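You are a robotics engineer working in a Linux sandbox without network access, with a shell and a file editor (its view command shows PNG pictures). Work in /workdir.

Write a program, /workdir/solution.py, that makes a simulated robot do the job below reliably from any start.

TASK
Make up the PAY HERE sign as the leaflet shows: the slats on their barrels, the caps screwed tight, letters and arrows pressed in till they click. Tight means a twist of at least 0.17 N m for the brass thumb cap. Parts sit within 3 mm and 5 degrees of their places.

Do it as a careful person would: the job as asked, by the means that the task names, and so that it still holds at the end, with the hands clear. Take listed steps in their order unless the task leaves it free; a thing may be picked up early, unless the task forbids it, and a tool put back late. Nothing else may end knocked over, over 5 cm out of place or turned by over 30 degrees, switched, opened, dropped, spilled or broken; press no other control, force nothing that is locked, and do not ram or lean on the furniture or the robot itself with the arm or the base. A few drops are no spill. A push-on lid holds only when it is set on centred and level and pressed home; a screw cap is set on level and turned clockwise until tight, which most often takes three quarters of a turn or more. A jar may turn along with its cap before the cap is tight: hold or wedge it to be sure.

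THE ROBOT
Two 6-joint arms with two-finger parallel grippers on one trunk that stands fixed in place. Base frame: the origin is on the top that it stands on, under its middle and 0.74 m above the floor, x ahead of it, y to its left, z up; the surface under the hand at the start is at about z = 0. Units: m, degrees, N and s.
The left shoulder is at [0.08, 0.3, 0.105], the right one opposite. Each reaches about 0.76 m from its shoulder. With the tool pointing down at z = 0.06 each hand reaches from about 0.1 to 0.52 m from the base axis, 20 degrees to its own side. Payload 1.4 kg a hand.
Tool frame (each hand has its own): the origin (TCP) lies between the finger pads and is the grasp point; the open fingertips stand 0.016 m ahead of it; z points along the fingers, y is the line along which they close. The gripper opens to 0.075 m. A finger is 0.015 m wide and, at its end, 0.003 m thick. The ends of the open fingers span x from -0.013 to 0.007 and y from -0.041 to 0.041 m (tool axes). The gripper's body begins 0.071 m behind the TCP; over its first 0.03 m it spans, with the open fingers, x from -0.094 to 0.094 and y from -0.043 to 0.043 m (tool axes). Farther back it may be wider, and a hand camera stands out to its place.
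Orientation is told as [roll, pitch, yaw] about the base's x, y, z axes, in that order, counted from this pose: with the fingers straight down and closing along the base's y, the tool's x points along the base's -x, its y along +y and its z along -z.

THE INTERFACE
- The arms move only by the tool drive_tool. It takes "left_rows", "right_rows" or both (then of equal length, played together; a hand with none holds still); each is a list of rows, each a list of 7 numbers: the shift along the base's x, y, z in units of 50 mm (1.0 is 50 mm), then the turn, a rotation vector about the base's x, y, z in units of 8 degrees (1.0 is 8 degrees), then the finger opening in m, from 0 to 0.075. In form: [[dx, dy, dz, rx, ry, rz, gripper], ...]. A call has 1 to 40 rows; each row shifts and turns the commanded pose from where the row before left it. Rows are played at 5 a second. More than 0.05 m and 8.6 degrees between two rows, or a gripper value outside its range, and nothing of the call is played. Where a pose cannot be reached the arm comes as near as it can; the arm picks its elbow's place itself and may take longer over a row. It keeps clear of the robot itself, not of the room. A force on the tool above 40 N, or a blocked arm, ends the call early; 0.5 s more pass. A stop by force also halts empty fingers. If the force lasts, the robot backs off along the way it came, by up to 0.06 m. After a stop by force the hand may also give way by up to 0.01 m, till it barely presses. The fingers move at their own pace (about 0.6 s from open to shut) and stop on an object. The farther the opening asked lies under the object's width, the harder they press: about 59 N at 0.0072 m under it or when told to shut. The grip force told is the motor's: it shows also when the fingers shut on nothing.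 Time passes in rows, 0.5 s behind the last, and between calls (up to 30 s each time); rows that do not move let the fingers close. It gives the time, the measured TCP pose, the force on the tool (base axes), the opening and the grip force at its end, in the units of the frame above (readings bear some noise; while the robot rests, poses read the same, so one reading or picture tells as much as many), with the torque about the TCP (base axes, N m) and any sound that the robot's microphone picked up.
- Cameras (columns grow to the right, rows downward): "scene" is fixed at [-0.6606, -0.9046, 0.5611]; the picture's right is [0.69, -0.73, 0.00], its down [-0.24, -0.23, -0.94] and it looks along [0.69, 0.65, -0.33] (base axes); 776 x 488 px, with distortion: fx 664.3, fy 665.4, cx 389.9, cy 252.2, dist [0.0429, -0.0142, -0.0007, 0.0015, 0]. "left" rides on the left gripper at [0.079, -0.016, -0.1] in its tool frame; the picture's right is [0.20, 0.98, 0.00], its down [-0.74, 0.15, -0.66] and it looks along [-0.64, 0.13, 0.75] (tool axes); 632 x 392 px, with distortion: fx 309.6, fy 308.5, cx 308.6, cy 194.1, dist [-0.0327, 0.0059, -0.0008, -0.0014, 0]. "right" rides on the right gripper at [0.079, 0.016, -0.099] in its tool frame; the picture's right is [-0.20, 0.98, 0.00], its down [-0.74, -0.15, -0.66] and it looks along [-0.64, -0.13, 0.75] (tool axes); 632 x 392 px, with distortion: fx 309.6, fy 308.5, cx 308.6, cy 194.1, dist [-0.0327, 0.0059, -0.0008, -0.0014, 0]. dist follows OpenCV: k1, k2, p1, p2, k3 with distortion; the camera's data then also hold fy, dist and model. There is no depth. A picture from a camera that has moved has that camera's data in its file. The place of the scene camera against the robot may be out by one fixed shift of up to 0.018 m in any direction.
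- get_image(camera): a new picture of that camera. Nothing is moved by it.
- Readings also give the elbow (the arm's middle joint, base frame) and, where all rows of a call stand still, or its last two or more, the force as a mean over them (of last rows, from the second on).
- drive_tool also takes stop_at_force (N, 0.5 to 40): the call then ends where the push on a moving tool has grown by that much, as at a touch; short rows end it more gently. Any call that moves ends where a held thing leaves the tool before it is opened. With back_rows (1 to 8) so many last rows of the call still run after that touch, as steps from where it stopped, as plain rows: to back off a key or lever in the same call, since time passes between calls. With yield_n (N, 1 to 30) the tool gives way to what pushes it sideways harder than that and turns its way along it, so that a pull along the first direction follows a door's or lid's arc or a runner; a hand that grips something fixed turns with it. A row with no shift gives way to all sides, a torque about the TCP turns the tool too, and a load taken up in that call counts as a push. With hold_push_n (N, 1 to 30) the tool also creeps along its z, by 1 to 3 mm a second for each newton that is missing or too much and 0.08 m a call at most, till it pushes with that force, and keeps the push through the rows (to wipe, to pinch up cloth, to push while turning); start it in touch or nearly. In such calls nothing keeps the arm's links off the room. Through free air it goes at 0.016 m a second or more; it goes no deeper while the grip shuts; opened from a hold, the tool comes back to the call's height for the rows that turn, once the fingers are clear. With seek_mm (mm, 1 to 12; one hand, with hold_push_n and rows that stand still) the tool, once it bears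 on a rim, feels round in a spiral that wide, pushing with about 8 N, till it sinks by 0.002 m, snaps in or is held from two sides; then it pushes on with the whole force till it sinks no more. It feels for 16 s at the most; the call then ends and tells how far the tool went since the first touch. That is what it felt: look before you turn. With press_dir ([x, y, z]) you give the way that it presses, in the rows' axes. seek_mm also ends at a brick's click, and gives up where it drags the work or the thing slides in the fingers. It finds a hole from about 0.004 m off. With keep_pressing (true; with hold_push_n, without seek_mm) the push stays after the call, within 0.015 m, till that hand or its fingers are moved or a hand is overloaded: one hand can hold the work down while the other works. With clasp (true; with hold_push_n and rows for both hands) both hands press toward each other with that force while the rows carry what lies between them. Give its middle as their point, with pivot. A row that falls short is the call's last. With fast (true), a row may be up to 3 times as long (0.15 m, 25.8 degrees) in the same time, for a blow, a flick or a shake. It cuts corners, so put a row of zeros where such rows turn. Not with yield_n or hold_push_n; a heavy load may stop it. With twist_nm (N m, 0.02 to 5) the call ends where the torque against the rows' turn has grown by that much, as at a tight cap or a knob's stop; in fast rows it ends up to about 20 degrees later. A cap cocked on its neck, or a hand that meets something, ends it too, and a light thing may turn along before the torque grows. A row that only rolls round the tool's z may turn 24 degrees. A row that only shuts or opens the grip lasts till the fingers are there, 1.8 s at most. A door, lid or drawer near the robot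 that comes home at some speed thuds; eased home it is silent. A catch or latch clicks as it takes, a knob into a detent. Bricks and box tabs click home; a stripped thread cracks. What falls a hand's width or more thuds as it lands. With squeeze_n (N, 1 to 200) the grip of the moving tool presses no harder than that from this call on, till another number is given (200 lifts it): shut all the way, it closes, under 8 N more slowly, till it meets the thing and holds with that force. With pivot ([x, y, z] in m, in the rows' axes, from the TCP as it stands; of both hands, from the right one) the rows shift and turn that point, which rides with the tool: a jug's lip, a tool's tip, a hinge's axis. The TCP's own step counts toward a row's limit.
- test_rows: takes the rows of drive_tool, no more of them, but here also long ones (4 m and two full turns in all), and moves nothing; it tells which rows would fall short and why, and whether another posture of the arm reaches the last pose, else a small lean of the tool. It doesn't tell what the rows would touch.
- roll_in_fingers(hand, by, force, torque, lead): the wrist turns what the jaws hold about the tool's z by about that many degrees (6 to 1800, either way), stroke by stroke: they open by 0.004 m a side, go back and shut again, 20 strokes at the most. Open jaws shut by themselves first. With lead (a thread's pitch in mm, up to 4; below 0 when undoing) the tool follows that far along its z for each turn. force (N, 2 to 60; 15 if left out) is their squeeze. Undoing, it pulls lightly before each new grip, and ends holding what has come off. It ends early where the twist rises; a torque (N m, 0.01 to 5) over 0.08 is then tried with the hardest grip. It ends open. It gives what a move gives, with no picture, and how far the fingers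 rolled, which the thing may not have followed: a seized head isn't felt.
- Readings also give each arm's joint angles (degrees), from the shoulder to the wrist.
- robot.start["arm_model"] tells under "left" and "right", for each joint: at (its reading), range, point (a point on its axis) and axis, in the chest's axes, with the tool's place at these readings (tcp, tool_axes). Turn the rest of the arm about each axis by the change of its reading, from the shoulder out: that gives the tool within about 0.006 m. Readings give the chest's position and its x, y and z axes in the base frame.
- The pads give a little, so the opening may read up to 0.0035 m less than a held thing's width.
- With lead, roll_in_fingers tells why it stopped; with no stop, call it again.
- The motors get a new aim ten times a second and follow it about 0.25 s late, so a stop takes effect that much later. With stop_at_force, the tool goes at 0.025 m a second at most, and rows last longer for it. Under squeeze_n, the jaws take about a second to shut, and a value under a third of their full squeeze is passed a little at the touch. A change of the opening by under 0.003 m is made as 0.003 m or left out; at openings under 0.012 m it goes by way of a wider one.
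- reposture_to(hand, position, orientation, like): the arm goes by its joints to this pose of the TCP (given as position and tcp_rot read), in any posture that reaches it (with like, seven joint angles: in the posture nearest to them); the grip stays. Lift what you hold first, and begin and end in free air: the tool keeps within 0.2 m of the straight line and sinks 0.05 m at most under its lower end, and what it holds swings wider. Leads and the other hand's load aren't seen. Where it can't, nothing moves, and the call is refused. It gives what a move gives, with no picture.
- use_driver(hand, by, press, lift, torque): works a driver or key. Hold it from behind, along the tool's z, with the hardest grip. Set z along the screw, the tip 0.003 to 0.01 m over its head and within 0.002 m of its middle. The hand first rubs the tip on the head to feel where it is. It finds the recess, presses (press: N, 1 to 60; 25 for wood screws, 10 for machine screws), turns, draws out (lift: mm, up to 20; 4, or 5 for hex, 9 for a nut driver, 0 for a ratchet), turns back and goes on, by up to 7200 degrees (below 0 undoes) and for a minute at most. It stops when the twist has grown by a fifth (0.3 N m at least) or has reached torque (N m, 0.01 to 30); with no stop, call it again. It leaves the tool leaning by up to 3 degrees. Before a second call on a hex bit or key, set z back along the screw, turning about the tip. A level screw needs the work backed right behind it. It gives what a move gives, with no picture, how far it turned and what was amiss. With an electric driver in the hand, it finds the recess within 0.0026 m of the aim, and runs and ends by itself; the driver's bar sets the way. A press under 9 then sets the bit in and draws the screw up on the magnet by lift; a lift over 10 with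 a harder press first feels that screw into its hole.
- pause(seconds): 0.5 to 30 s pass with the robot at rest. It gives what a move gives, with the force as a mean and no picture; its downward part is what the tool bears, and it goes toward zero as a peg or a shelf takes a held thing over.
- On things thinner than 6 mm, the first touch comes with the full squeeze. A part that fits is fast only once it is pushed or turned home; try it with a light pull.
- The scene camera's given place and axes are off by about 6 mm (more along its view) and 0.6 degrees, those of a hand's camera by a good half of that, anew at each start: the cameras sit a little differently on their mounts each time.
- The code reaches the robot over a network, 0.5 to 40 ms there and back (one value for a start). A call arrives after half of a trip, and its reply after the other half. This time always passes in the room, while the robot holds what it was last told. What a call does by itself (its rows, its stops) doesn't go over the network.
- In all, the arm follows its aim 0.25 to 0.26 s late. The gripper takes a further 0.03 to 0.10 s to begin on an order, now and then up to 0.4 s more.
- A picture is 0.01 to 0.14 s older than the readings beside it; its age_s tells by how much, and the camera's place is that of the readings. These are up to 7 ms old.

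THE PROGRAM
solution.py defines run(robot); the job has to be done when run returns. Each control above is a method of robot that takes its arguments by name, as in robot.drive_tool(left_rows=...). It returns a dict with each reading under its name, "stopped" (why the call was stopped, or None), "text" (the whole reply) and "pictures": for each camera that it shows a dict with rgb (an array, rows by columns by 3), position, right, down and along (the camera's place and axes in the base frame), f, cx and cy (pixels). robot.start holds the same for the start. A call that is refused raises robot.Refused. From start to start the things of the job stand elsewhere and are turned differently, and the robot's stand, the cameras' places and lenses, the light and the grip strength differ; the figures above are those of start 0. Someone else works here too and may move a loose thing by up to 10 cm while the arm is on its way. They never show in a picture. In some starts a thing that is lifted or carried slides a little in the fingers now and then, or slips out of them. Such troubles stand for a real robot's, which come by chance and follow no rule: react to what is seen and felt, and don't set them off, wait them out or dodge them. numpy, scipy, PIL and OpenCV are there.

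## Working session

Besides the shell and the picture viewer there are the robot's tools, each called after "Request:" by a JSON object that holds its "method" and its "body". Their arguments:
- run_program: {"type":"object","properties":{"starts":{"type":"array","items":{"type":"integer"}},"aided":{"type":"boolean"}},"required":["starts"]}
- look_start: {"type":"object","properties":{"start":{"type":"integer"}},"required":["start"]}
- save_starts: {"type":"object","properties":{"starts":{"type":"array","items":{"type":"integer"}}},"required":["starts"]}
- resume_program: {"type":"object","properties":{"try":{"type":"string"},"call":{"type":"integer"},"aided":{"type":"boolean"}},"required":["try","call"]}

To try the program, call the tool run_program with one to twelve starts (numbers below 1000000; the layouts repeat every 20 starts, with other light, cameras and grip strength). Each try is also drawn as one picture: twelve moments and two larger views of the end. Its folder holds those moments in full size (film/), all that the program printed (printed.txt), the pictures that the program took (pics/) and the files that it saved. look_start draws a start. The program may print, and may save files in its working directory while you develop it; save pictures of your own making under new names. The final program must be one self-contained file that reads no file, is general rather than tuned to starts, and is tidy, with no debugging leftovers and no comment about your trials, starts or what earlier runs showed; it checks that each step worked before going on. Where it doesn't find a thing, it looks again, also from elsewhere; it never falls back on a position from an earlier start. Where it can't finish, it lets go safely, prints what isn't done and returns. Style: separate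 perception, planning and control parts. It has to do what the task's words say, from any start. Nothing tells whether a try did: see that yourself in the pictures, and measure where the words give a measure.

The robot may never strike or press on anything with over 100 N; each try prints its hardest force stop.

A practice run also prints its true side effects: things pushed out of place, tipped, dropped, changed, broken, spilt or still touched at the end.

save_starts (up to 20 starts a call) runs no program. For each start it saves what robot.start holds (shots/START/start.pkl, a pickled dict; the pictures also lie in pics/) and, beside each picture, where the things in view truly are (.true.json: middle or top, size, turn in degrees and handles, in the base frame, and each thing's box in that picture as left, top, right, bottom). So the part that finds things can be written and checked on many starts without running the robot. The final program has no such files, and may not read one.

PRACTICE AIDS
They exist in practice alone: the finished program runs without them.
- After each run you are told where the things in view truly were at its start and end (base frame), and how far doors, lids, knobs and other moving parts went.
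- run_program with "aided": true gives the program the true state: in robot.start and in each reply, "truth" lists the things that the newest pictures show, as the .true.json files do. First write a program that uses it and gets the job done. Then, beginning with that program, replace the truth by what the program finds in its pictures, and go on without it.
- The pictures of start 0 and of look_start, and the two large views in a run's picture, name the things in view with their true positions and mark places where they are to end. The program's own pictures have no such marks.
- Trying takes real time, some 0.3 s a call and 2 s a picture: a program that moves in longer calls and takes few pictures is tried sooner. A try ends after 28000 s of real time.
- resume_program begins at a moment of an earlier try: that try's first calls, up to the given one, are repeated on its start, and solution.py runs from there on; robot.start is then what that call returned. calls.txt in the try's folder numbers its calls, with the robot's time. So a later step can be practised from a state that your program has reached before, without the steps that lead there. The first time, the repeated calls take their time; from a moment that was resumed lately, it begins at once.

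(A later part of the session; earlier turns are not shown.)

```bash
cd /workdir; cat src/60_planning.py
```

```text
# =====================================================================
# Planning: grasps, places to set a part down, and ways through the air
# =====================================================================

# Where a part can be pinched: x, y (mm), the direction away from the camera (degrees), width (mm), cost.
PINCHES = {
    "E": [(-1, 0, 0, 44, 0), (-1, 0, 180, 44, 0), (-1.5, 0, 90, 25.8, 0.5), (-1.5, 0, -90, 25.8, 0.5)],
    "H": [(0, 0, 90, 32.6, 0), (0, 0, -90, 32.6, 0), (11, 0, 0, 44, 0.5), (-11, 0, 180, 44, 0.5)],
    "P": [(-9, 0, 0, 44, 0), (-9, 0, 180, 44, 0), (0, 8, 90, 32, 0.7), (0, 8, -90, 32, 0.7)],
    "R": [(-10, 0, 0, 44, 0), (-10, 0, 180, 44, 0), (-0.7, 8.5, 90, 32.2, 0.7), (-0.7, 8.5, -90, 32.2, 0.7)],
    "A": [(6.5, 0, 0, 44, 0), (-6.5, 0, 180, 44, 0)],
    "Y": [(0, -12, -90, 10.3, 0.5), (6, 0, 0, 44, 0), (-6, 0, 180, 44, 0)],
    "arrow": [(0, 9, 90, 12.4, 0), (0, 0, 0, 44, 1), (0, 0, 180, 44, 1)],
    "barrel": [(0, 0, heading, 20, 0) for heading in range(0, 360, 15)],
    "cap": [(0, 0, heading, 25, 0) for heading in range(0, 360, 15)],
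    **{slat: [(0, 0, 0, 56, 0), (0, 0, 180, 56, 0)] for slat in SLATS},
}
# Pinches that are good enough to fetch a part, but not to fit it.
ROUGH_PINCHES = {
    "A": [(1.6 * s, -16.6, heading * s, 36.7, 1) for s in (-1, 1) for heading in (73, -107)],
    "Y": [(0, -17, 90, 10.3, 1)],
    "arrow": [(0, 15, -90, 12.4, 1)] + [(7 * s, -9.8, heading * s, 26.3, 1) for s in (-1, 1) for heading in (130, -50)],
    **{slat: [(x, 0, heading, 56, abs(x) / 12) for x in (-50, -25, 25, 50) for heading in (0, 180)] for slat in SLATS},
}
PINCH_DEPTH = {"barrel": 0.013, "cap": 0.0105}
LIFT = 0.022
REGRASP_COST = 9.0
STRAIGHTEST_ELBOW = 28 * DEG
PARKED = np.array([55, -5, 115, 75, 0, 0]) * DEG
SURVEY = np.array([(swing, 6, 99, 81, -40, -75) for swing in (65, 35, 5, -20, -45)] + [(-40, 0, 100, 78, 0, 0)]
                  + [(swing, 4, 101, 81, 40, 85) for swing in (-70, -45, -20, 5, 30, 58)]) * DEG
LOOKOUTS = np.array([(swing, *reach, sway, roll) for swing in range(-100, 101, 20)
                     for reach in ((-14, 114, 80), (4, 98, 80), (22, 78, 83), (40, 54, 85))
                     for sway in (-35, 0, 35) for roll in (-110, -55, 0, 55, 110)]) * DEG


def mirrored(hand, q):
    return q * (SIDE[hand], 1, 1, 1, SIDE[hand], SIDE[hand])


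@dataclass(eq=False)
class Grasp:
    offset: np.ndarray   # the tool in the part's axes
    width: float
    opening: float
    tilt: float          # about the line along which the fingers close
    cost: float
    square: bool         # whether the pads lie flat on the part from the first
    settled: np.ndarray  # the offset once the squeeze has turned the part flat to the pads
    laid: np.ndarray     # how the part is to stand over a resting place as it is let go
    rest: np.ndarray     # and how it then comes to rest


@dataclass(eq=False)
class Carry:
    """One trip of a part, to its slot or to a place from where it is easier to take."""
    cost: float
    hand: str
    grasp: Grasp
    goal: np.ndarray
    final: bool


def pinch_grasp(kind, pinch, tilt, lean=0, askew=0, square=True):
    """The grasp with the tool tilted in its fingers' plane, leaning across it and turned askew; None if too shallow."""
    x, y, heading, width, cost = pinch
    cost += abs(tilt) / 8 + (tilt / 20) ** 2 + abs(lean) / 5 + (lean / 12) ** 2 + abs(askew) / 8
    tilt, lean, askew, width = tilt * DEG, lean * DEG, askew * DEG, width * MM
    opening = min(MAX_OPENING, round(width + (0.012 if lean else 0.014) + 0.012 * abs(askew), 3))
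    slope = width / 2 * abs(np.tan(lean))
    depth = min(PINCH_DEPTH.get(kind, 0.009) + slope, HEIGHT[kind] - 0.001 - (opening / 2 + 0.002) * abs(np.sin(lean)))
    depth -= 0.005 * abs(np.sin(tilt))
    if depth + 0.004 * abs(np.sin(tilt)) - slope < 0.003:
        return None
    offset, settled = (pose(rz(heading * DEG + share * askew) @ rx(share * lean) @ ry(-tilt) @ DOWN, (x * MM, y * MM, -depth))
                       @ pose(None, (0, 0, -FINGERTIP)) for share in (1, 0))
    return Grasp(offset, width, opening, tilt, cost, square and not (lean or askew), settled, laid(kind, (0, 0, -1)), stances(kind)[0])


@functools.lru_cache(maxsize=None)
def grasps(kind):
    return [pinch_grasp(kind, pinch, tilt) for pinch in PINCHES[kind] for tilt in (0, 10, 20, 30, 38, -12, -24)]


@functools.lru_cache(maxsize=None)
def rough_grasps(kind):
    pinches = [(pinch, True) for pinch in PINCHES[kind]] + [(pinch, False) for pinch in ROUGH_PINCHES.get(kind, ())]
    ways = list(itertools.product((0, 10, 20, 30, 38, -12, -24, -32, -39), (0,) if kind in SLATS else range(-35, 36, 7),
                                  (0, -14, 14) if kind in LETTERS else (0,)))
    wide = list(filter(None, (pinch_grasp(kind, pinch, *way, square) for pinch, square in pinches for way in ways)))
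    return wide + [replace(grasp, opening=round(grasp.width + 0.006, 3), cost=grasp.cost + 3) for grasp in wide if grasp.square]


@functools.lru_cache(maxsize=None)
def slanting_grasps(kind):
    """Grasps across a part's sides from any direction, on points of its outline that lie about opposite each other."""
    ring = footprint(kind)
    outline = np.vstack([np.linspace(a, b, 12) for a, b in zip(ring, np.roll(ring, -1, axis=0))])
    options = []
    for heading, level in itertools.product(np.arange(0, 360, 7.5) * DEG, (0,) if kind in BRASS else np.arange(-20, 21, 4) * MM):
        along, across = (outline @ rz(heading)[:2, :2]).T
        along, across = along[along < level + 0.008], across[along < level + 0.008]
        if along.min(initial=1) > level - 0.002:
            continue
        miss = sum(np.abs(along[np.abs(across - end) < 0.0006] - level).min() for end in (across.min(), across.max()))
        width, middle = np.ptp(across), pose(rz(heading)) @ pose(None, (level, (across.min() + across.max()) / 2, middle_of(kind)[2]))
        if miss < 0.3 * width and width < 0.056:
            cost = 20 * miss / width + 100 * norm(middle[:3, 3] - middle_of(kind))
            for slant, reach, roll in itertools.product(np.arange(0, 181, 5) * DEG, (0.0, 0.003, 0.006), (0, np.pi)):
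                offset = middle @ pose(ry(-slant) @ DOWN @ rz(roll)) @ pose(None, (0, 0, reach - FINGERTIP))
                options.append(Grasp(offset, width, round(width / 0.002) * 0.002 + 0.015, slant, cost + 3 - 500 * reach, False, offset, None, None))
    return options


def awkwardness(options, T):
    """For each grasp, what it costs to have the hand on a part that lies as T on a bare top at the height 0."""
    tools = T @ np.array([grasp.offset for grasp in options])
    cost, openings = np.full(len(options), np.inf), np.array([grasp.opening for grasp in options])
    tilt, lean = np.arccos(np.clip(-tools[:, 2, 2], -1, 1)) / DEG, np.abs(np.arcsin(np.clip(tools[:, 2, 1], -1, 1))) / DEG
    for opening in np.unique(openings):
        chosen = (openings == opening) & (tilt < 55) & (lean < 26)
        room = apply(tools[chosen], np.vstack([gripper_points(hand, opening) for hand in HANDS]))[..., 2].min(axis=1, initial=1)
        cost[chosen] = np.where(room > 0.0015, 6 * np.exp(-np.abs(room) / 0.002), np.inf)
    return cost + (tilt / 25) ** 3 + lean / 5 + (lean / 12) ** 2


def next_stances(kind, down):
    """Where a toppled part may be turned to: its downward direction as it is let go, its rest, and a cost for what is left to do."""
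    def direction(azimuth, tilt):
        return rz(azimuth) @ ry(-tilt * DEG) @ (0, 0, -1)

    azimuth = np.arctan2(down[1], down[0])
    if overturn(laid(kind, down)) == 1:
        short = 21 if kind == "barrel" else 32
        return [(direction(azimuth, abs(end - share * short)), stances(kind)[0], 3 * share)
                for share in (0.5, 0.75, 1) for end in (0, 180)[:1 + (kind == "barrel")]]
    edges = [-T[2, :3] for T in stances(kind) if abs(T[2, 2]) < 0.1 and kind in LETTERS and steadiness(kind, T) > 14 * DEG]
    azimuths = [np.arctan2(y, x) for x, y, _ in edges] or np.arange(0, 360, 15) * DEG
    return [(direction(azimuth, 90 + short), laid(kind, direction(azimuth, 90)), short / 2) for azimuth in azimuths for short in (3, 9)]


def turning_grasps(kind, T, stay):
    """The grasps that turn a part that has toppled into the pose T toward upright; with stay, also those that only move it."""
    down, options = -T[2, :3], slanting_grasps(kind)
    present = laid(kind, down)
    taking = awkwardness(options, present)
    options, taking = list(itertools.compress(options, np.isfinite(taking))), taking[np.isfinite(taking)]
    result = []
    for aim, rest, extra in next_stances(kind, down) + [(down, present, 1.5 * REGRASP_COST)] * stay:
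        release = laid(kind, aim)
        costs = taking + awkwardness(options, release) + extra + [grasp.cost for grasp in options] if options else []
        result += [replace(options[k], cost=costs[k], laid=release, rest=rest) for k in np.argsort(costs)[:120] if np.isfinite(costs[k])]
    return sorted(result, key=lambda grasp: grasp.cost)


def pokes(spot):
    """The ways to set a corner of the shut fingertips on this spot of a part's top."""
    options = []
    for heading, (tilt, cost) in itertools.product(range(0, 360, 15), ((9, 0), (18, 1), (-9, 1.5), (27, 3))):
        offset = (pose(rz(heading * DEG) @ ry(-tilt * DEG) @ DOWN, (*spot, 0))
                  @ pose(None, (-FINGER_CORNER * np.sign(tilt), 0, -FINGERTIP)))
        options.append(Grasp(offset, 0, 0, tilt * DEG, cost, True, offset, None, None))
    return options


@functools.lru_cache(maxsize=None)
def gripper_points(hand, opening):
    """Points on the outside of the gripper, its camera and the wrist, in the tool's axes."""
    edges = [FINGER_OUTER, FINGER_FRONT, np.vstack([FINGER_BACK, (-0.094, 0.01, -0.071)]),
             np.array([(-5.6, 2, 15.8), (-28, 6, -13), (-50, 18, -52)]) * MM]
    line = np.vstack([np.linspace(a, b, 5)[:-1] for edge in edges for a, b in zip(edge, edge[1:])])
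    cube = np.array(list(itertools.product((-1, 0, 1), (-1, 0, 1), (-1, 1))))
    body = [(x, y, z) for x in (-0.094, -0.06, -0.025, 0.012) for y in (-0.05, -0.017, 0.017, 0.05) for z in (-0.071, -0.11)
            if z > -0.1 or abs(y) > 0.04]
    wrist = [(x, y, z) for x in (-0.085, -0.005) for y in (-0.04, 0.04) for z in (-0.16, -0.22)]
    return np.vstack([finger_points(line, -1, opening), finger_points(line, 1, opening), body, wrist,
                      CAMERA_MOUNT[hand][:3, 3] + (0.006, 0, -0.006) + 0.02 * cube])


def skin(kind):
    """Points all over a slat's underside, or all round a small part."""
    if kind in SLATS:
        return np.array([(x, y, -HEIGHT[kind]) for x in np.linspace(-0.15, 0.15, 21) for y in (-0.028, 0, 0.028)])
    return np.vstack([at_height(np.vstack([footprint(kind), (0, 0)]), z) for z in (0, -HEIGHT[kind])])


class Obstacles:
    """The bench's height map, grown by a few margins."""
    CORE, TIGHT, NEAR, WIDE = -0.002, 0.002, 0.006, 0.014

    def __init__(self, heights):
        self.grown = {margin: (cv2.dilate if margin > 0 else cv2.erode)(heights, disc(2 * abs(margin) / FINE.pace + 1.5))
                      for margin in (self.CORE, self.TIGHT, self.NEAR, self.WIDE)}

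    def room(self, points, margin):
        """The least height of a cloud of points, or of each of many, over the grown map."""
        return np.min(points[..., 2] - FINE.value(self.grown[margin], points), axis=-1)

    def crowding(self, points):
        core, tight = (np.clip(-self.room(points, margin), 0, 0.02) for margin in (self.CORE, self.TIGHT))
        return ((core > 0) * 35 + core * 2500 + (tight > 0) * 7 + tight * 300
                + (self.room(points, self.NEAR) < -0.001) * 2.0 + (self.room(points, self.WIDE) < -0.001) * 0.7)


class Planner:
    def __init__(self, world):
        self.world, self.estimator = world, world.estimator
        self.failures = []          # tool poses that did not work, with their hands
        self.detours = Counter()    # how often a kind of part was set down since one was last fitted

    def slack(self, hand, T):
        """How far the joints stay from their limits at these tool poses; negative if out of reach."""
        q, (low, high) = self.estimator.joints(hand, T), self.estimator.limits(hand)
        return np.minimum(np.minimum(q - low, high - q).min(axis=-1), (q[..., 2] - STRAIGHTEST_ELBOW) / 3)

    def visit_cost(self, hand, poses, options, obstacles, rise=LIFT):
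        """For each of a part's poses and each grasp, the cost of bringing the tool there from above."""
        tools = poses[:, None] @ np.array([grasp.offset for grasp in options])
        slack = np.minimum(self.slack(hand, tools), self.slack(hand, raised(tools, rise)))
        cost = np.where(slack > 1.5 * DEG, 2 * np.exp(-slack / (5 * DEG)), np.inf)
        openings = np.array([grasp.opening for grasp in options])
        for opening in np.unique(openings):
            chosen = np.isfinite(cost) & (openings == opening)
            if chosen.any():
                low = tools[chosen]
                room = np.minimum(*(body_room(hand, self.estimator.joints(hand, T), opening) for T in (low, raised(low, rise))))
                cost[chosen] += np.where(room > -0.004, 6 * np.exp(-np.maximum(room, -0.004) / 0.005), np.inf)
                cost[chosen] += obstacles.crowding(apply(low, gripper_points(hand, opening)))
        for failed in (T for other, T in self.failures if other == hand):
            alike = np.einsum("...ij,ij", tools[..., :3, :3], failed[:3, :3]) > 1 + 2 * np.cos(22 * DEG)
            cost += 5 * (alike & (norm(tools[..., :3, 3] - failed[:3, 3]) < 0.02))
        return cost

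    def allows(self, hand, tools, opening, obstacles, margin=Obstacles.TIGHT, room=0.0, load=()):
        """Whether the tool can have these poses without meeting anything."""
        points = np.vstack([gripper_points(hand, opening), *load])
        return ((self.slack(hand, tools) > 1.5 * DEG) & (obstacles.room(apply(tools, points), margin) > room)
                & (body_room(hand, self.estimator.joints(hand, tools), opening, load) > 0.003))

    def taking_cost(self, hand, poses, options, obstacles):
        return self.visit_cost(hand, poses, options, obstacles) + [grasp.cost for grasp in options]

    def fitting_cost(self, hand, slot, obstacles):
        """The poses in which a part fills its slot, and for each of them and each grasp the cost of fitting it."""
        turns = np.arange(0, 360, 15) if slot.kind in BRASS else (0, 180) if slot.kind == "H" else (0,)
        seats = self.world.place_of(slot) @ pose(rz(np.array(turns) * DEG))
        cost = self.visit_cost(hand, seats, grasps(slot.kind), obstacles, LEAD_IN[slot.kind] + 0.008)
        if slot.kind == "cap":   # leave room for a first stroke
            cost = cost + np.minimum(np.roll(cost, 7, axis=0), 3)
        tilts = np.abs([grasp.tilt for grasp in grasps(slot.kind)])
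        return seats, cost + np.where(tilts > (0 if slot.kind == "cap" else 21 * DEG), np.inf, tilts / (4 * DEG))

    def resting_places(self, kind, obstacles):
        """Poses on the free, level tops between the arms, over which a part can be set down."""
        poses = []
        for x, y in itertools.product(np.arange(0.09, 0.47, 0.02), np.arange(-0.44, 0.45, 0.02)):
            floor = self.world.floor(x, y)[0]
            if kind in SLATS or (floor == 0 and abs(y) < 0.3 or abs(floor - PLATE_SIZE[2]) < 0.002) and (
                    obstacles.room(at_height(circle(0.018 if kind in BRASS else 0.028, 12, (x, y)), floor),
                                   obstacles.NEAR) > -0.002
                    and obstacles.room(np.array([[x, y, floor]]), obstacles.WIDE) > -0.002):
                poses += [flat(x, y, floor, yaw * DEG) for yaw in range(0, 360, 15 if kind in SLATS else 30)]
        poses = np.array(poses).reshape(-1, 4, 4)
        if kind in SLATS:
            underside = apply(raised(poses, HEIGHT[kind]), skin(kind))
            level = np.abs(FINE.value(obstacles.grown[obstacles.TIGHT], underside) - underside[..., 2]) < 0.002
            poses = poses[(obstacles.room(underside, obstacles.NEAR) > -0.002) & level[:, 15:48].all(axis=1)]
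        return poses

    def direct_carry(self, part, slot, obstacles):
        options, plans = grasps(part.kind), []
        for hand in HANDS:
            seats, cost = self.fitting_cost(hand, slot, obstacles)
            cost = cost + self.taking_cost(hand, part.pose[None], options, obstacles) + (np.inf if overturn(part.pose) else 0)
            seat, k = np.unravel_index(np.argmin(cost), cost.shape)
            plans.append(Carry(cost[seat, k], hand, options[k], seats[seat], True))
        return min(plans, key=lambda plan: plan.cost)

    def onward_cost(self, part, places, rest, slot, obstacles):
        """For each place, what it costs to go on from there with a part that has come to this rest."""
        if overturn(rest):
            options = turning_grasps(part.kind, rest, stay=False)[:60:2]
            same, costs = 1, [self.taking_cost(hand, places @ rest, options, obstacles) if options else np.full((len(places), 1), np.inf)
                              for hand in HANDS]
        else:
            same = 12 if slot.kind in BRASS else 1   # a round part's turn makes no difference
            costs = [self.taking_cost(hand, places[::same] @ rest, grasps(slot.kind), obstacles)
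                     + self.fitting_cost(hand, slot, obstacles)[1].min(axis=0) for hand in HANDS]
        distance = norm(places[:, :2, 3] - self.world.place_of(slot)[:2, 3])
        return (np.minimum(np.repeat(np.min(costs, axis=(0, 2)), same), 30 + 50 * distance)
                + 2 * norm(places[:, :2, 3] - part.pose[:2, 3]))

    def laying_cost(self, hand, places, options, obstacles):
        """For each place and each grasp, the cost of setting the part down there."""
        return self.visit_cost(hand, places, [replace(grasp, offset=grasp.laid @ grasp.settled) for grasp in options], obstacles)

    def staged_carry(self, part, slot, obstacles):
        """The best trip to a resting place on the way to the slot."""
        places = self.resting_places(part.kind, obstacles)
        choice = turning_grasps(part.kind, part.pose, stay=True) if overturn(part.pose) else rough_grasps(part.kind)
        plans, onward = [Carry(np.inf, None, None, None, False)], {}
        for hand in HANDS if len(places) and choice else ():
            taking = self.taking_cost(hand, part.pose[None], choice, obstacles)[0]
            best = [k for k in np.argsort(taking)[:10] if np.isfinite(taking[k])]
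            for k in best:
                grasp = choice[k]
                if grasp.rest.tobytes() not in onward:
                    onward[grasp.rest.tobytes()] = self.onward_cost(part, places, grasp.rest, slot, obstacles)
                cost = taking[k] + self.laying_cost(hand, places, [grasp], obstacles)[:, 0] + onward[grasp.rest.tobytes()]
                plans.append(Carry(cost.min() + REGRASP_COST * (1 + self.detours[part.kind] / 2), hand, grasp, places[np.argmin(cost)], False))
        return min(plans, key=lambda plan: plan.cost)

    def resting_place(self, hand, part, grasp, slot):
        """Where to set down a part that is held with this grasp; for want of a free place, where it was."""
        obstacles = Obstacles(self.world.heights())
        places = self.resting_places(part.kind, obstacles)
        if len(places):
            cost = self.laying_cost(hand, places, [grasp], obstacles)[:, 0] + self.onward_cost(part, places, grasp.rest, slot, obstacles)
            if np.isfinite(cost.min()):
                return places[np.argmin(cost)]
        return part.pose @ inv(grasp.laid)

    def next_carry(self, slots):
        """The easiest trip of any part toward any of these slots, as part, slot and carry; None if there is none."""
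        world, stock, plans = self.world, self.world.stock(), []
        begun = {world.slot_under(part): part for part in stock if world.slot_under(part) in slots}
        for part in stock:
            fitting = [slot for slot in slots if slot.kind == part.kind and (begun.get(slot) is part or not begun)]
            obstacles = Obstacles(world.heights(without=part)) if fitting else None
            for slot in fitting:
                carry = self.direct_carry(part, slot, obstacles)
                in_the_way = any(other is not part and gap(other.pose, carry.goal) < 0.03 for other in world.loose)
                plans.append((carry.cost + 2 * gap(part.pose, carry.goal) + 30 * in_the_way, part, slot, carry))
        if plans and not begun and min(plan[0] for plan in plans) > REGRASP_COST:
            for part, slot in {part: slot for _, part, slot, _ in plans}.items():
                carry = self.staged_carry(part, slot, Obstacles(world.heights(without=part)))
                plans.append((carry.cost, part, slot, carry))
        plans = [plan for plan in plans if np.isfinite(plan[0])]
        return min(plans, key=lambda plan: plan[0])[1:] if plans else None

    def poke(self, slot, spot, hand_in_use, near):
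        """The hand and its pose in the slot's axes for pressing on this spot; best like the pose near."""
        seat, obstacles, options = raised(self.world.place_of(slot), 0.004), Obstacles(self.world.heights()), pokes(spot)
        turns = norm(turn_vector(np.array([(seat @ option.offset)[:3, :3] @ near[:3, :3].T for option in options])))
        cost = np.array([self.taking_cost(hand, seat[None], options, obstacles)[0] + (turns / (20 * DEG) if hand == hand_in_use else 8)
                         for hand in HANDS])
        side, k = np.unravel_index(np.argmin(cost), cost.shape)
        return HANDS[side], options[k].offset

    def stroke(self, hand, seat, grasp):
        """The least and the greatest angle to which a cap can be turned from the pose seat with this grasp."""
        angles = np.arange(-250, 251, 5) * DEG
        free = self.allows(hand, seat @ pose(rz(angles)) @ grasp.offset, grasp.opening, Obstacles(self.world.heights()))
        return (np.max(angles[~free & (angles < 0)], initial=angles[0]) + 7 * DEG,
                np.min(angles[~free & (angles > 0)], initial=angles[-1]) - 7 * DEG)

    def next_lookout(self, hand_in_use):
        """The hand and the joint readings from which most is to be found; None if all has been looked at."""
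        obstacles, best = Obstacles(self.world.heights()), (1.5, None)
        for hand in HANDS:
            view = self.world.last_view[hand]
            tools, cover = self.estimator.tool(hand, LOOKOUTS, 0), view.cover(grow=15)
            free = self.allows(hand, tools, 0.03, obstacles, obstacles.WIDE, 0.05) & (tools[:, 1, 3] * SIDE[hand] > -0.1)
            for q, tool in zip(LOOKOUTS[free], tools[free]):
                gain = self.world.doubt @ clearness(view, tool @ view.mount, cover) * (1 if hand == hand_in_use else 0.7)
                best = max(best, (gain, (hand, q)), key=lambda choice: choice[0])
        return best[1]

    def reachable_above(self, hand, T, rise, opening, load):
        """A pose over T, drawn back toward the arm's base as far as the joints ask."""
        inward = (BASE[hand] - T[:3, 3]) * (1, 1, 0)
        inward /= norm(inward)
        poses = np.array([pose(turn(np.cross((0, 0, 1), inward) * lean) @ T[:3, :3], T[:3, 3] + rise * (inward * back + (0, 0, 1)))
                          for lean, back in itertools.product(np.arange(0, 31, 3) * DEG, (0, 0.3, 0.6, -0.4))])
        free = self.allows(hand, poses, round(opening, 3), Obstacles(self.world.heights()), Obstacles.NEAR, 0.005, load)
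        return poses[np.argmax(free)] if free.any() else raised(T, min(rise, LIFT))

    def route(self, hand, start, goal, opening, load=()):
        """Joint readings to pass through, so that the hand and the points of its load stay clear on the way."""
        obstacles = Obstacles(self.world.heights())
        points = np.vstack([gripper_points(hand, round(opening, 2)), *load])

        def drawn_in(q, share, swung, aside):
            return q + share * (np.r_[q[0] * (1 - swung) + aside * DEG, np.array([-8, 108, 80]) * DEG, q[4:]] - q)

        @functools.lru_cache(maxsize=None)
        def room(a, b):
            q = np.linspace(a, b, int(np.abs(np.subtract(a, b)).max() / (2 * DEG)) + 2)
            reached = apply(self.estimator.tool(hand, q, 0), points)
            return np.stack([obstacles.room(reached, obstacles.WIDE), obstacles.room(reached, obstacles.TIGHT),
                             body_room(hand, q, opening, load)], axis=-1)

        ends = [(share, 0, 0) for share in (0, 0.15, 0.3, 0.5, 0.75, 1)] + [(share, 0.6, 0) for share in (0.3, 0.6, 1)]
        ends += [(share, 0, aside) for share in (0.55, 0.9) for aside in (-28, -14, 14, 28)]
        best = (-np.inf, [goal])
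        for up, down in sorted(itertools.product(ends, ends), key=lambda pair: np.abs(pair).sum()):
            way = list(dict.fromkeys(map(tuple, (start, drawn_in(start, *up), drawn_in(goal, *down), goal))))
            if len(way) < 2:
                break
            rooms = np.concatenate([room(a, b) for a, b in zip(way, way[1:])])
            growth = np.array([0.003, 0.003, 0.001]) * (np.arange(len(rooms))[:, None] - 1)
            wanted = np.minimum((0.016, 0.016, 0.012), np.minimum(rooms[0] + growth, rooms[-1] + growth[::-1]))
            spare = np.sum(np.clip((rooms - wanted).min(axis=0), -0.05, 0) * (0.2, 1, 1))
            if spare > best[0] + 0.0005:
                best = (spare, [np.array(q) for q in way[1:]])
            if spare >= 0:
                break
        log('route', hand, 'spare', best[0] * 1000) if -1 < best[0] < 0 else None  #D
        return best[1]
```

```bash
cd /workdir; cat src/70_arms.py src/80_skills.py
```

```text
# =====================================================================
# Control: moving an arm
# =====================================================================

ROW_SHIFT, ROW_TURN = 0.05, 8 * DEG
STIFFNESS = 750.0   # N for each metre that the command lies beyond what the tool touches
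OUT_OF_REACH = "out of reach"


class Setback(Exception):
    """A step did not work; the bench has to be looked at again."""


class Arm:
    """One arm. Poses given to it and told by it are true ones, as the estimator has them."""

    def __init__(self, robot, hand, estimator):
        self.robot, self.hand, self.estimator = robot, hand, estimator
        self.lag, self.q = 0.0, None
        self.note(robot.start)
        self.origin = self.read   # what the tool would read if nothing held it back
        self.asked_opening = min(self.opening, MAX_OPENING)
        self.clicked = False

    def note(self, reply):
        roll, pitch, yaw = np.array(reply[f"{self.hand}_tcp_rot"]) * DEG
        self.read = pose(rz(yaw) @ ry(pitch) @ rx(roll) @ DOWN, reply[f"{self.hand}_position"])
        self.opening = reply[f"{self.hand}_width"]
        self.force = np.array(reply[f"{self.hand}_ft_force"])
        self.moment = np.array(reply[f"{self.hand}_moment"])
        self.follow(inverse(self.hand, self.read))
        return reply

    def follow(self, q):
        """Keeps track of the side of its play that the base joint is on."""
        if self.q is not None:
            self.lag = float(np.clip(self.lag + (q[0] - self.q[0]) / USUAL_PLAY, -1, 1))
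        self.q = q

    @property
    def pose(self):
        return self.estimator.tool(self.hand, self.q, self.lag)

    def picture(self):
        view = View(self.hand, self.robot.get_image(camera=self.hand)["pictures"][self.hand], self.opening, self.lag)
        self.q = view.q
        return view

    def drive(self, path, opening=None, hold=0, pushing=False, **options):
        """Plays a list of poses, given as they will read, and tells why it was stopped, if it was.

        The soft arm rests a little off its command. In free air the next move makes up for that; when it is
        pushing against something, it does not."""
        if opening is not None:
            self.asked_opening = float(np.clip(opening, 0, MAX_OPENING))
        rows, last = [], self.origin
        for T in path:
            shift, rotation = T[:3, 3] - last[:3, 3], turn_vector(T[:3, :3] @ last[:3, :3].T)
            count = int(max(norm(shift) / ROW_SHIFT, norm(rotation) / ROW_TURN) * 1.02) + 1
            rows += [[*map(float, np.r_[shift / ROW_SHIFT, rotation / ROW_TURN] / count), self.asked_opening]] * count
            last = T
        rows += [[0, 0, 0, 0, 0, 0, self.asked_opening]] * hold
        for first in range(0, len(rows), 40):
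            reply = self.note(self.robot.drive_tool(**{f"{self.hand}_rows": rows[first:first + 40]}, **options))
            self.clicked |= "snap" in reply.get("heard", "")
            stopped = reply["stopped"] or (OUT_OF_REACH if OUT_OF_REACH in reply["text"] else None)
            log('    SAID', said(reply)) if said(reply) else None  #D
            if stopped:
                break
        self.origin = last if pushing and not stopped else self.read
        if stopped and "left the tool" in stopped:
            raise Setback("the part slipped out of the fingers")
        return stopped

    def swing(self, *goals, opening=None, pace=0.04):
        """Goes through joint readings, each leg a straight line in the joints' space."""
        path, start = [], self.q
        for goal in goals:
            probes = [forward(self.hand, q) for q in np.linspace(start, goal, 9)]
            steps = np.array([difference(a, b) for a, b in zip(probes, probes[1:])])
            count = int(8 * max(norm(steps[:, :3]).max() / pace, norm(steps[:, 3:]).max() / ROW_TURN * 1.05)) + 1
            path += [forward(self.hand, q) for q in np.linspace(start, goal, count + 1)[1:]]
            start = goal
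        return self.drive(path, opening, hold=1)

    def reading_for(self, T):
        """The pose that the tool will read when it truly has the pose T, as far as the joints allow."""
        q = self.estimator.joints(self.hand, T, self.lag)
        lag = np.clip(self.lag + (q[0] - self.q[0]) / (2 * USUAL_PLAY), -1, 1)
        q = self.estimator.joints(self.hand, T, lag)
        return forward(self.hand, np.clip(q, *self.estimator.limits(self.hand)))

    def go(self, *goals, pace=0.015, opening=None, hold=1, **options):
        """Goes through these poses in straight lines, by at most pace a row."""
        path, start = [], self.pose @ inv(self.read) @ self.origin
        for goal in goals:
            way = difference(start, goal)
            count = int(max(norm(way[:3]) / pace, norm(way[3:]) / (7 * DEG))) + 1
            path += [self.reading_for(blend(start, goal, k / count)) for k in range(1, count + 1)]
            start = goal
        return self.drive(path, opening, hold, **options)

    def settle(self, T, within=0.0008, tries=3):
        """Makes up for what the last move fell short of the pose T, unless something holds the tool back."""
        for _ in range(tries):
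            before = self.pose
            miss = difference(before, T)
            if norm(miss[:3]) < within and norm(miss[3:]) < 1.0 * DEG or self.go(T):
                break
            stalled = norm(miss[:3]) > 0.003 and norm((self.pose - before)[:3, 3]) < 0.25 * norm(miss[:3])
            if stalled or norm(self.force) > 12:
                log('    stalled', mm(difference(self.pose, T)), self.force)  #D
                self.origin = moved(self.read, 2 * (self.reading_for(T) - self.read)[:3, 3])
                break
        if norm((T - self.pose)[:3, 3]) > 0.0055:
            raise Setback("something is in the way")

    def press(self, force):
        """Creeps straight down till the tool pushes with this force."""
        self.drive([], hold=18, hold_push_n=force, press_dir=[0, 0, -1])
        self.origin = raised(self.read, -max(0.0, self.force[2]) / STIFFNESS)

    def ease(self):
        """Takes the joints off their stops."""
        low, high = self.estimator.limits(self.hand)
        log('    EASE', self.q / DEG)  #D
        self.drive([forward(self.hand, np.clip(self.q, low + 5 * DEG, high - 5 * DEG))], hold=1)

    def draw_up(self, height):
        """Goes straight up by this much, however hard the tool was pushing."""
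        goal = raised(self.pose, height)
        for _ in range(4):
            if self.go(goal, pace=0.008) == OUT_OF_REACH:
                self.ease()
            if goal[2, 3] - self.pose[2, 3] < 0.5 * height or self.force[2] < -10:
                break

    def grip(self, opening):
        self.drive([], opening, hold=1, pushing=self.origin is not self.read)


# =====================================================================
# Control: looking, travelling, taking and setting down
# =====================================================================

@dataclass(eq=False)
class Hold:
    """A part in the fingers, and the slot that it is meant for."""
    arm: Arm
    part: Part
    slot: Slot
    grasp: Grasp
    inside: np.ndarray   # the part in the tool's axes
    anchor: np.ndarray   # the same, as it was when it last came to rest between the pads
    threaded: bool = False

    @property
    def pose(self):
        return self.arm.pose @ self.inside

    @property
    def gripped(self):
        return self.arm.opening > min(0.6 * self.grasp.width, 0.015)

    def tool_for(self, T):
        return T @ inv(self.inside)


class Handler:
    """Moves one arm at a time, with the other one parked."""

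    def __init__(self, robot):
        self.world = World()
        self.planner = Planner(self.world)
        self.arms = {hand: Arm(robot, hand, self.world.estimator) for hand in HANDS}
        self.arm, self.hold = self.arms["left"], None
        self.attempt = None   # the tool pose that is being tried

    # ----- travelling

    def use(self, hand):
        if hand != self.arm.hand:
            self.park()
            self.arm = self.arms[hand]
        return self.arm

    def park(self):
        if norm(self.arm.q - mirrored(self.arm.hand, PARKED)) > 5 * DEG:
            self.travel(mirrored(self.arm.hand, PARKED))

    @property
    def load(self):
        """Points on what the fingers hold, in the tool's axes."""
        return apply(self.hold.inside, skin(self.hold.part.kind)) if self.hold else ()

    def travel(self, goal, opening=None):
        """Goes through free air to a pose or to joint readings."""
        arm = self.arm
        q = goal if goal.ndim == 1 else inverse(arm.hand, arm.reading_for(goal))
        for _ in range(2):
            way = self.planner.route(arm.hand, arm.q, q, max(arm.opening, opening or 0), self.load)
            stopped = arm.swing(*way, opening=opening)
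            if not stopped or np.abs(arm.q - q).max() < 6 * DEG:
                return
            if stopped != OUT_OF_REACH:
                break
            arm.ease()
        raise Setback("the way was blocked")

    def above(self, T, height, opening=None):
        return self.planner.reachable_above(self.arm.hand, T, height, opening or self.arm.opening, self.load)

    def rise(self, height):
        """Draws the hand straight up at first, as far as the arm allows, and then clear."""
        arm = self.arm
        straight = max([0.005] + [z for z in (0.01, 0.015) if self.planner.slack(arm.hand, raised(arm.pose, z)) > 0])
        arm.draw_up(straight)
        arm.go(self.above(raised(arm.pose, -straight), height), pace=0.012)

    # ----- looking

    def look(self):
        view = self.arm.picture()
        self.world.take_in(view, [apply(self.hold.inside, corners(self.hold.part.kind))] if self.hold else [])
        return view

    def survey(self):
        views = []
        for hand, arm in self.arms.items():
            arm.swing(mirrored(hand, PARKED), opening=0)
        for hand, arm in self.arms.items():
            for q in SURVEY:
                arm.swing(mirrored(hand, q))
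                views.append(arm.picture())
            arm.swing(mirrored(hand, PARKED))
        self.world.set_out(views)

    def search(self):
        """Looks from one place after another while something is missing and may yet be found."""
        world, views = self.world, []
        while world.missing() and (lookout := self.planner.next_lookout(self.arm.hand)):
            log('SEARCH', world.missing(), lookout[0], lookout[1] / DEG, 'doubt', world.doubt.sum())  #D
            self.use(lookout[0])
            self.travel(lookout[1])
            if self.arm.opening > 0.015:
                self.arm.grip(0.012)
            views.append(self.look())
            for slat in world.astray & set(SLATS):
                world.find_slat(views[-1], slat)
            if "plate" in world.astray:
                world.find_plate(views)
            world.spot_parts(views[-1])

    def relocate(self, part):
        if not self.world.find_again(self.look(), part):
            raise Setback(f"the {part.kind} is not where it was")

    def feel(self):
        """Measures how the part sits in the fingers, and where the hand is."""
        hold = self.hold
        view = self.look()
        found = hold.gripped and ((hold.inside, False) if overturn(hold.part.pose) else
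                                  in_fingers(view, hold.part.kind, hold.inside, hold.anchor, hold.grasp.square))
        if not found:
            raise Setback(f"the {hold.part.kind} does not sit in the fingers as it should")
        log('  feel', hold.part.kind, mm(difference(PAD_MIDDLE, found[0] @ inv(hold.inside) @ PAD_MIDDLE)), 'SLID' if found[1] else '', 'w', self.arm.opening * 1000)  #D
        log_fit(view, hold.part.kind, inv(view.mount) @ found[0])  #D
        hold.inside, slid = found
        if slid:
            hold.anchor = hold.inside

    # ----- taking and setting down

    def pinch(self, part, slot, grasp):
        """Comes down round a part and shuts the fingers on it."""
        def before(height):
            """The tool's pose so high over the grasp, with the part still midway between the fingers' planes."""
            across = (part.pose @ grasp.settled)[:3, 1]
            return moved(part.pose @ grasp.offset, height * ((0, 0, 1) - across * across[2]) / (1 - across[2] ** 2))

        arm, self.attempt = self.arm, before(0)
        clear = max(0.019, part.body[:, 2].max() - apply(self.attempt, (0, 0, FINGERTIP))[2] + 0.006 * (part.kind not in SLATS))
        self.travel(self.above(self.attempt, clear + 0.031, grasp.opening), grasp.opening)
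        self.relocate(part)
        arm.go(before(clear))
        self.relocate(part)
        goal = before(0)
        arm.settle(before(clear - 0.003))
        arm.go(goal, pace=0.006)
        arm.settle(goal)
        log('  at grasp', mm(difference(goal, arm.pose)), 'F', arm.force)  #D
        miss = difference(arm.pose, goal)[:3]
        if norm(miss[:2]) > 0.004 or abs(miss[2]) > 0.005:
            raise Setback(f"the fingers did not get round the {part.kind}")
        arm.grip(0)
        log('  gripped', arm.opening * 1000, 'of', grasp.width * 1000, mm(difference(goal, arm.pose)), 'F', arm.force)  #D
        if not -0.005 < arm.opening - grasp.width < (0.003 if grasp.square else 0.01):
            raise Setback(f"the {part.kind} is not in the fingers")
        inside = moved(inv(grasp.settled), miss * (1, 0, 1))
        self.world.remove(part)
        self.hold = Hold(arm, part, slot, grasp, inside, inside)

    def lift(self):
        self.arm.draw_up(LIFT)
        self.feel()

    def release(self, T):
        """Lets go of the part, which should then have the pose T, and draws the hand back."""
        hold, self.hold = self.hold, None
        hold.part.pose, hold.part.quality = T, 0.9
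        self.world.add(hold.part)
        self.arm.grip(hold.grasp.opening)
        self.rise(0.045 if hold.part.kind == "barrel" else 0.035)

    def set_down(self):
        """Puts the part where it can best be taken for its slot."""
        arm, hold, kind = self.arm, self.hold, self.hold.part.kind
        site = self.planner.resting_place(arm.hand, hold.part, replace(hold.grasp, settled=inv(hold.inside)), hold.slot)
        place = site @ hold.grasp.laid
        log('  set down at', mm(place))  #D
        self.attempt = hold.tool_for(place)
        self.travel(hold.tool_for(raised(place, LIFT)))
        with contextlib.suppress(Setback):
            self.feel()
        if not hold.gripped:
            raise Setback(f"the {kind} slipped out of the fingers")
        arm.go(hold.tool_for(raised(place, 0.004)), pace=0.006)
        arm.settle(hold.tool_for(raised(place, 0.004)), 0.0015)
        arm.go(hold.tool_for(raised(place, -0.003)), pace=0.003, pushing=True)
        log('  down', mm(difference(place, hold.pose)), 'F', arm.force)  #D
        reached = hold.pose @ inv(hold.grasp.laid)
        self.release(flat(*reached[:2, 3], site[2, 3], yaw_of(reached)) @ hold.grasp.rest)
        self.relocate(hold.part)

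    def recover(self):
        """Gets the hand empty and into free air after a setback."""
        hold = self.hold
        if self.attempt is not None and (not hold or hold.gripped):
            self.planner.failures.append((self.arm.hand, self.attempt))
        self.attempt = None
        if hold and not hold.gripped:
            self.world.mislay(hold.part, hold.pose[:3, 3])
            self.hold = None
        elif hold and hold.threaded:
            return self.release(hold.part.pose)
        if not self.hold and self.arm.asked_opening == 0:
            self.arm.grip(self.arm.opening + 0.012)
        self.rise(0.045)
        if self.hold:
            self.set_down()
```

```bash
cd /workdir; cat src/85_fitting.py src/90_job.py
```

```text
# =====================================================================
# Control: fitting the parts
# =====================================================================

AIMS = np.vstack([(0, 0), (0, 0), circle(0.0015, 4), (0, 0), circle(0.0028, 6)])   # round the seat, try by try
TIGHT_TWIST = 0.17


class Fitter(Handler):
    def seat_in_view(self):
        """Looks at the part and the sign, from higher up if the sign is not where it was, and tells the part's seat."""
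        hold, world = self.hold, self.world
        self.feel()
        if "plate" in world.astray:
            log('  ASTRAY')  #D
            self.rise(0.09)
            self.feel()
        if "plate" in world.astray:
            self.attempt = None
            raise Setback("the plate is not where it was")
        seat = world.place_of(hold.slot)
        if self.planner.slack(hold.arm.hand, hold.tool_for(raised(seat, np.array([0, LEAD_IN[hold.part.kind]])))).min() < -1 * DEG:
            raise Setback(f"the {hold.part.kind} cannot be fitted with this grip")
        return seat

    def approach(self):
        hold = self.hold
        self.travel(self.above(hold.tool_for(raised(self.world.place_of(hold.slot), LEAD_IN[hold.part.kind] + 0.006)), 0.02))

    def hover(self, aim, height):
        """Brings the part over its seat, by what the camera shows."""
        arm, hold = self.arm, self.hold
        for _ in range(5):
            seat = self.seat_in_view() @ flat(*aim, 0)
            miss = difference(raised(seat, height), hold.pose)
            log('  hover', mm(miss))  #D
            if norm(miss[:2]) < 0.001 and abs(miss[2]) < 0.002 and norm(miss[3:]) < 1 * DEG:
                break
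            if norm(miss[:2]) > 0.02:
                self.approach()
                continue
            arm.go(hold.tool_for(raised(seat, height + max(0.0, 0.4 * miss[2]))), hold.tool_for(raised(seat, height)), pace=0.008)
            arm.settle(hold.tool_for(raised(seat, height)), 0.0007, 2)
            if norm(miss[:2]) < 0.002 and abs(miss[2]) < 0.004 and norm(miss[3:]) < 1.5 * DEG:
                break
        return seat

    def height(self):
        """How high the part in the fingers stands over its seat."""
        hold = self.hold
        if hold.part.kind in SLATS:   # a slat that rests on one stud swings in the fingers
            self.feel()
        log('  height', mm(difference(self.world.place_of(hold.slot), hold.pose)), self.world.heights_in(hold.slot, hold.pose) * 1000, 'F', self.arm.force)  #D
        return self.world.heights_in(hold.slot, hold.pose).max()

    def rub(self, middle, radius):
        """Rubs the part to and fro across a small star, turning it a little."""
        sway = (0.8 if self.hold.part.kind in SLATS else 2.5) * DEG
        star = [middle @ flat(radius * np.cos(a), radius * np.sin(a), 0, sway * np.sin(0.8 * a)) for a in np.arange(7) * 6 * np.pi / 7]
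        self.arm.go(*map(self.hold.tool_for, star + [middle]), pace=0.004, pushing=True)

    def sink(self, seat, command, wanted, radii):
        """Pushes the part toward a height over its seat, and rubs it about till it is as low as wanted; tells how low it got."""
        hold = self.hold
        self.arm.go(hold.tool_for(raised(seat, command)), pace=0.0035, hold=2, pushing=True)
        middle = moved(raised(seat, command), np.clip((seat - hold.pose)[:3, 3], -0.003, 0.003) * (1, 1, 0))
        for radius in radii:
            if (height := self.height()) < wanted:
                return height
            self.rub(middle, radius)
        return self.height()

    def engage(self):
        """Gets the part onto its studs, or its pegs into their holes."""
        kind = self.hold.part.kind
        lead = LEAD_IN[kind]
        clear, push, sunk = (0.005, 0.008, 0.0032) if kind in SLATS else (0.003, 0.0075, 0.002) if kind == "cap" else (0.003, 0.006, 0.0032)
        self.approach()
        for aim in AIMS:
            height = self.sink(self.hover(aim, lead + clear), lead - push, lead - sunk, (0.0025, 0.004, 0.0055))
            if height < lead - sunk and not (kind == "cap" and height < 0.0018):   # a cap that sinks so far is beside its stud
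                return
            self.arm.draw_up(lead + 0.006 - height)
        raise Setback(f"the {kind} does not go into its place")

    def lower(self):
        """Slides a part down its studs or into its holes, and lets go of it."""
        arm, hold = self.arm, self.hold
        for radius in (0.002, 0.0035, 0.005, 0):
            seat = self.world.place_of(hold.slot)
            arm.go(hold.tool_for(raised(seat, -0.0035)), pace=0.004, hold=2, pushing=True)
            if (height := self.height()) < 0.003 or not radius:
                break
            light = raised(seat, height - 0.005)
            arm.go(hold.tool_for(light), pace=0.004, pushing=True)
            self.rub(light, radius)
        self.release(self.world.place_of(hold.slot))

    def poke(self, slot, spot, force):
        """Presses on a spot of a letter with the shut fingertips."""
        world = self.world
        hand, offset = self.planner.poke(slot, spot, self.arm.hand, self.arm.pose)
        arm, planned = self.use(hand), world.place_of(slot) @ offset
        self.travel(self.above(planned, 0.024, 0.001), opening=0)
        self.look()
        tool = world.place_of(slot) @ offset
        if "plate" in world.astray or gap(planned, tool) > 0.015:
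            raise Setback("the plate is not where it was")
        arm.go(raised(tool, 0.006), pace=0.008)
        arm.settle(raised(tool, 0.006))
        arm.press(force)
        log('  pressed', hand, force, 'tilt', tilt_of(tool @ pose(DOWN)) / DEG, (arm.pose - tool)[:3, 3] * 1000, 'F', arm.force, arm.clicked)  #D
        self.rise(0.03)

    def press_home(self, part, slot):
        """Presses a letter till it clicks: in its middle, and if need be over each peg."""
        pegs = PEGS[slot.kind]
        middle = pegs.mean(axis=0)
        presses = [(0.6 * middle, 20), (0.6 * middle, 30)] + [(0.75 * peg + 0.25 * middle, 25) for peg in pegs]
        while not any(arm.clicked for arm in self.arms.values()):
            if not presses:
                raise Setback(f"the {part.kind} did not click in")
            self.poke(slot, *presses.pop(0))
        self.world.fill(slot, part)

    def turn_cap(self, start, end, height, **options):
        """Turns the hand about the cap's stud, from one angle to another."""
        hold = self.hold
        seat = raised(self.world.place_of(hold.slot), height)
        angles = np.linspace(start, end, int(abs(end - start) / (6.5 * DEG)) + 2)[1:]
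        return self.arm.go(*(hold.tool_for(seat @ pose(rz(angle))) for angle in angles), **options)

    def cap_angle(self, least, most):
        middle = (least + most) / 2
        return middle + wrap(yaw_of(inv(self.world.place_of(self.hold.slot)) @ self.hold.pose) - middle)

    def tighten(self, angle, least, idle):
        """Turns on in small steps till the twist is well over what is asked; idle is what a loose cap reads."""
        twists = []
        while len(twists) < 8 and angle > least - 4 * DEG:
            self.turn_cap(angle, angle - 4 * DEG, -0.004, hold=2, pushing=True)
            angle -= 4 * DEG
            twists.append(self.arm.moment[2] - idle)
            log('    twist', angle / DEG, self.cap_angle(angle, angle) / DEG, self.arm.moment * 100, 'F', self.arm.force)  #D
            if len(twists) > 1 and min(twists[-2:]) > TIGHT_TWIST + 0.1:
                return True
        return len(twists) == 8 and np.median(twists[-4:]) > TIGHT_TWIST + 0.04

    def regrip(self, start, end, height):
        """Lets go of the cap, turns the hand back and takes the cap again."""
        arm, hold = self.arm, self.hold
        arm.grip(hold.grasp.opening)
        hold.inside = hold.anchor = inv(hold.grasp.offset)
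        self.turn_cap(start, end, height + 0.001)
        self.look()
        arm.settle(hold.tool_for(raised(self.world.place_of(hold.slot), height) @ pose(rz(end))), 0.001)
        arm.grip(0)
        if not hold.gripped:
            raise Setback("the cap is not in the fingers")

    def screw(self):
        """Screws a cap down stroke by stroke, and tightens it. Its height is kept by counting the turns."""
        arm, hold, world = self.arm, self.hold, self.world
        least, most = self.planner.stroke(arm.hand, world.place_of(hold.slot), hold.grasp)
        height, idle = world.heights_in(hold.slot, hold.part.pose)[0] if hold.threaded else THREAD_LENGTH, [0.0]
        log('  stroke', least / DEG, most / DEG)  #D
        for _ in range(int(2200 * DEG / (most - least)) + 3):
            start = self.cap_angle(least, most)
            stopped = self.turn_cap(start, least, height - 0.0025, hold=2, pushing=True, twist_nm=0.2)
            angle = self.cap_angle(least, most)
            height = max(0.0, height - THREAD_PITCH * (start - angle) / (2 * np.pi))
            log('  turned', (start - angle) / DEG, 'height', height * 1000, mm(difference(world.place_of(hold.slot), hold.pose))[:5], 'M', arm.moment * 100, 'F', arm.force)  #D
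            if not hold.threaded and world.heights_in(hold.slot, hold.pose)[0] > THREAD_LENGTH + 0.0015:
                self.turn_cap(angle, most, LEAD_IN["cap"], pushing=True)
                raise Setback("the cap did not take the thread")
            hold.threaded, hold.part.pose = True, raised(world.place_of(hold.slot), height)
            if not stopped:
                idle.append(arm.moment[2])
            elif height < THREAD_LENGTH / 2 and self.tighten(angle, least, max(0.0, np.median(idle))):
                self.release(world.place_of(hold.slot))
                return world.fill(hold.slot, hold.part)
            self.regrip(self.cap_angle(least, most), most, height)
        raise Setback("the cap does not get tight")

    def mount(self, seat):
        """Fits the part in the fingers, so that it ends in the pose seat."""
        world, part, slot = self.world, self.hold.part, self.hold.slot
        begun = world.slot_under(part) is slot
        if begun and part.kind in BRASS + ("H",):
            seat = seat @ pose(rz(yaw_of(inv(seat) @ self.hold.pose)))
        slot.offset = slot.offset @ pose(rz(yaw_of(inv(world.place_of(slot)) @ seat)))
        self.hold.threaded = begun and part.kind == "cap"
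        self.attempt = self.hold.tool_for(seat)
        for arm in self.arms.values():
            arm.clicked = False
        if not begun or part.kind in LETTERS:
            self.lift()
            self.engage()
        world.estimator.loosen(world.sign(), spread(0.7, 0, 0, 0.2))
        if part.kind == "cap":
            return self.screw()
        self.lower()
        if part.kind in LETTERS:
            return self.press_home(part, slot)
        self.relocate(part)


# =====================================================================
# The job
# =====================================================================

TRIPS_PER_STEP = 32


class SignMaker(Fitter):
    def note_seated(self, slots):
        """Barrels and slats need nothing more than to lie in their places."""
        world = self.world
        for slot, part in itertools.product(slots, world.stock()):
            if (slot.kind == part.kind and slot.kind in SLATS + ("barrel",) and not slot.done
                    and world.sits_in(slot, part.pose) and world.heights_in(slot, part.pose).max() < 0.003):
                world.fill(slot, part)

    def carry_out(self, part, slot, carry):
        self.use(carry.hand)
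        self.pinch(part, slot, carry.grasp)
        if carry.final:
            self.mount(carry.goal)
            del self.planner.detours[part.kind]
        else:
            self.planner.detours[part.kind] += 1
            with contextlib.suppress(Setback):
                self.lift()
            self.set_down()
        self.attempt = None

    def complete(self, slots):
        """Fills the slots of one step, and tells whether that worked."""
        troubled, looked_again = False, False
        for _ in range(TRIPS_PER_STEP):
            try:
                if troubled:
                    self.recover()
                    troubled = False
                self.search()
                if "plate" not in self.world.astray:
                    self.note_seated(slots)
                open_slots = [slot for slot in slots if not slot.done]
                if not open_slots:
                    return True
                plan = "plate" not in self.world.astray and self.planner.next_carry(open_slots)
                if plan:
                    log('PLAN', plan[0].kind, mm(plan[0].pose)[:3], 'slot', self.world.slots.index(plan[1]), plan[2].hand, 'cost', plan[2].cost, 'final' if plan[2].final else 'STAGED', 'tilt', plan[2].grasp.tilt / DEG, 'w', plan[2].grasp.width * 1000, '' if plan[2].grasp.square else 'ROUGH', *(['TURN', tilt_of(plan[0].pose) / DEG, tilt_of(plan[2].grasp.laid) / DEG] if overturn(plan[0].pose) else []))  #D
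                    self.carry_out(*plan)
                elif looked_again:
                    break
                else:
                    self.world.doubt[:], looked_again = 1, True
            except Setback as setback:
                log('SETBACK', setback)  #D
                troubled = True
        return False

    def make_sign(self):
        self.survey()
        log('FOUND', [(p.kind, round(p.quality, 2)) for p in self.world.loose])  #D
        for slots in self.world.steps:
            checkpoint(self, str(self.world.steps.index(slots)))  #D
            if not self.complete(slots):
                break

    def withdraw(self):
        """Leaves both hands empty and clear of the work."""
        for action in [self.recover] * 2 * bool(self.hold) + [self.park]:
            with contextlib.suppress(Setback):
                action()


def run(robot):
    robot = begin(robot)  #D
    maker = SignMaker(robot)
    maker.make_sign()
    maker.withdraw()
    undone = [slot.kind for slot in maker.world.slots if not slot.done]
    print("Not fitted: " + ", ".join(undone) if undone else "The sign is made up.")
    log('END', undone)  #D
```

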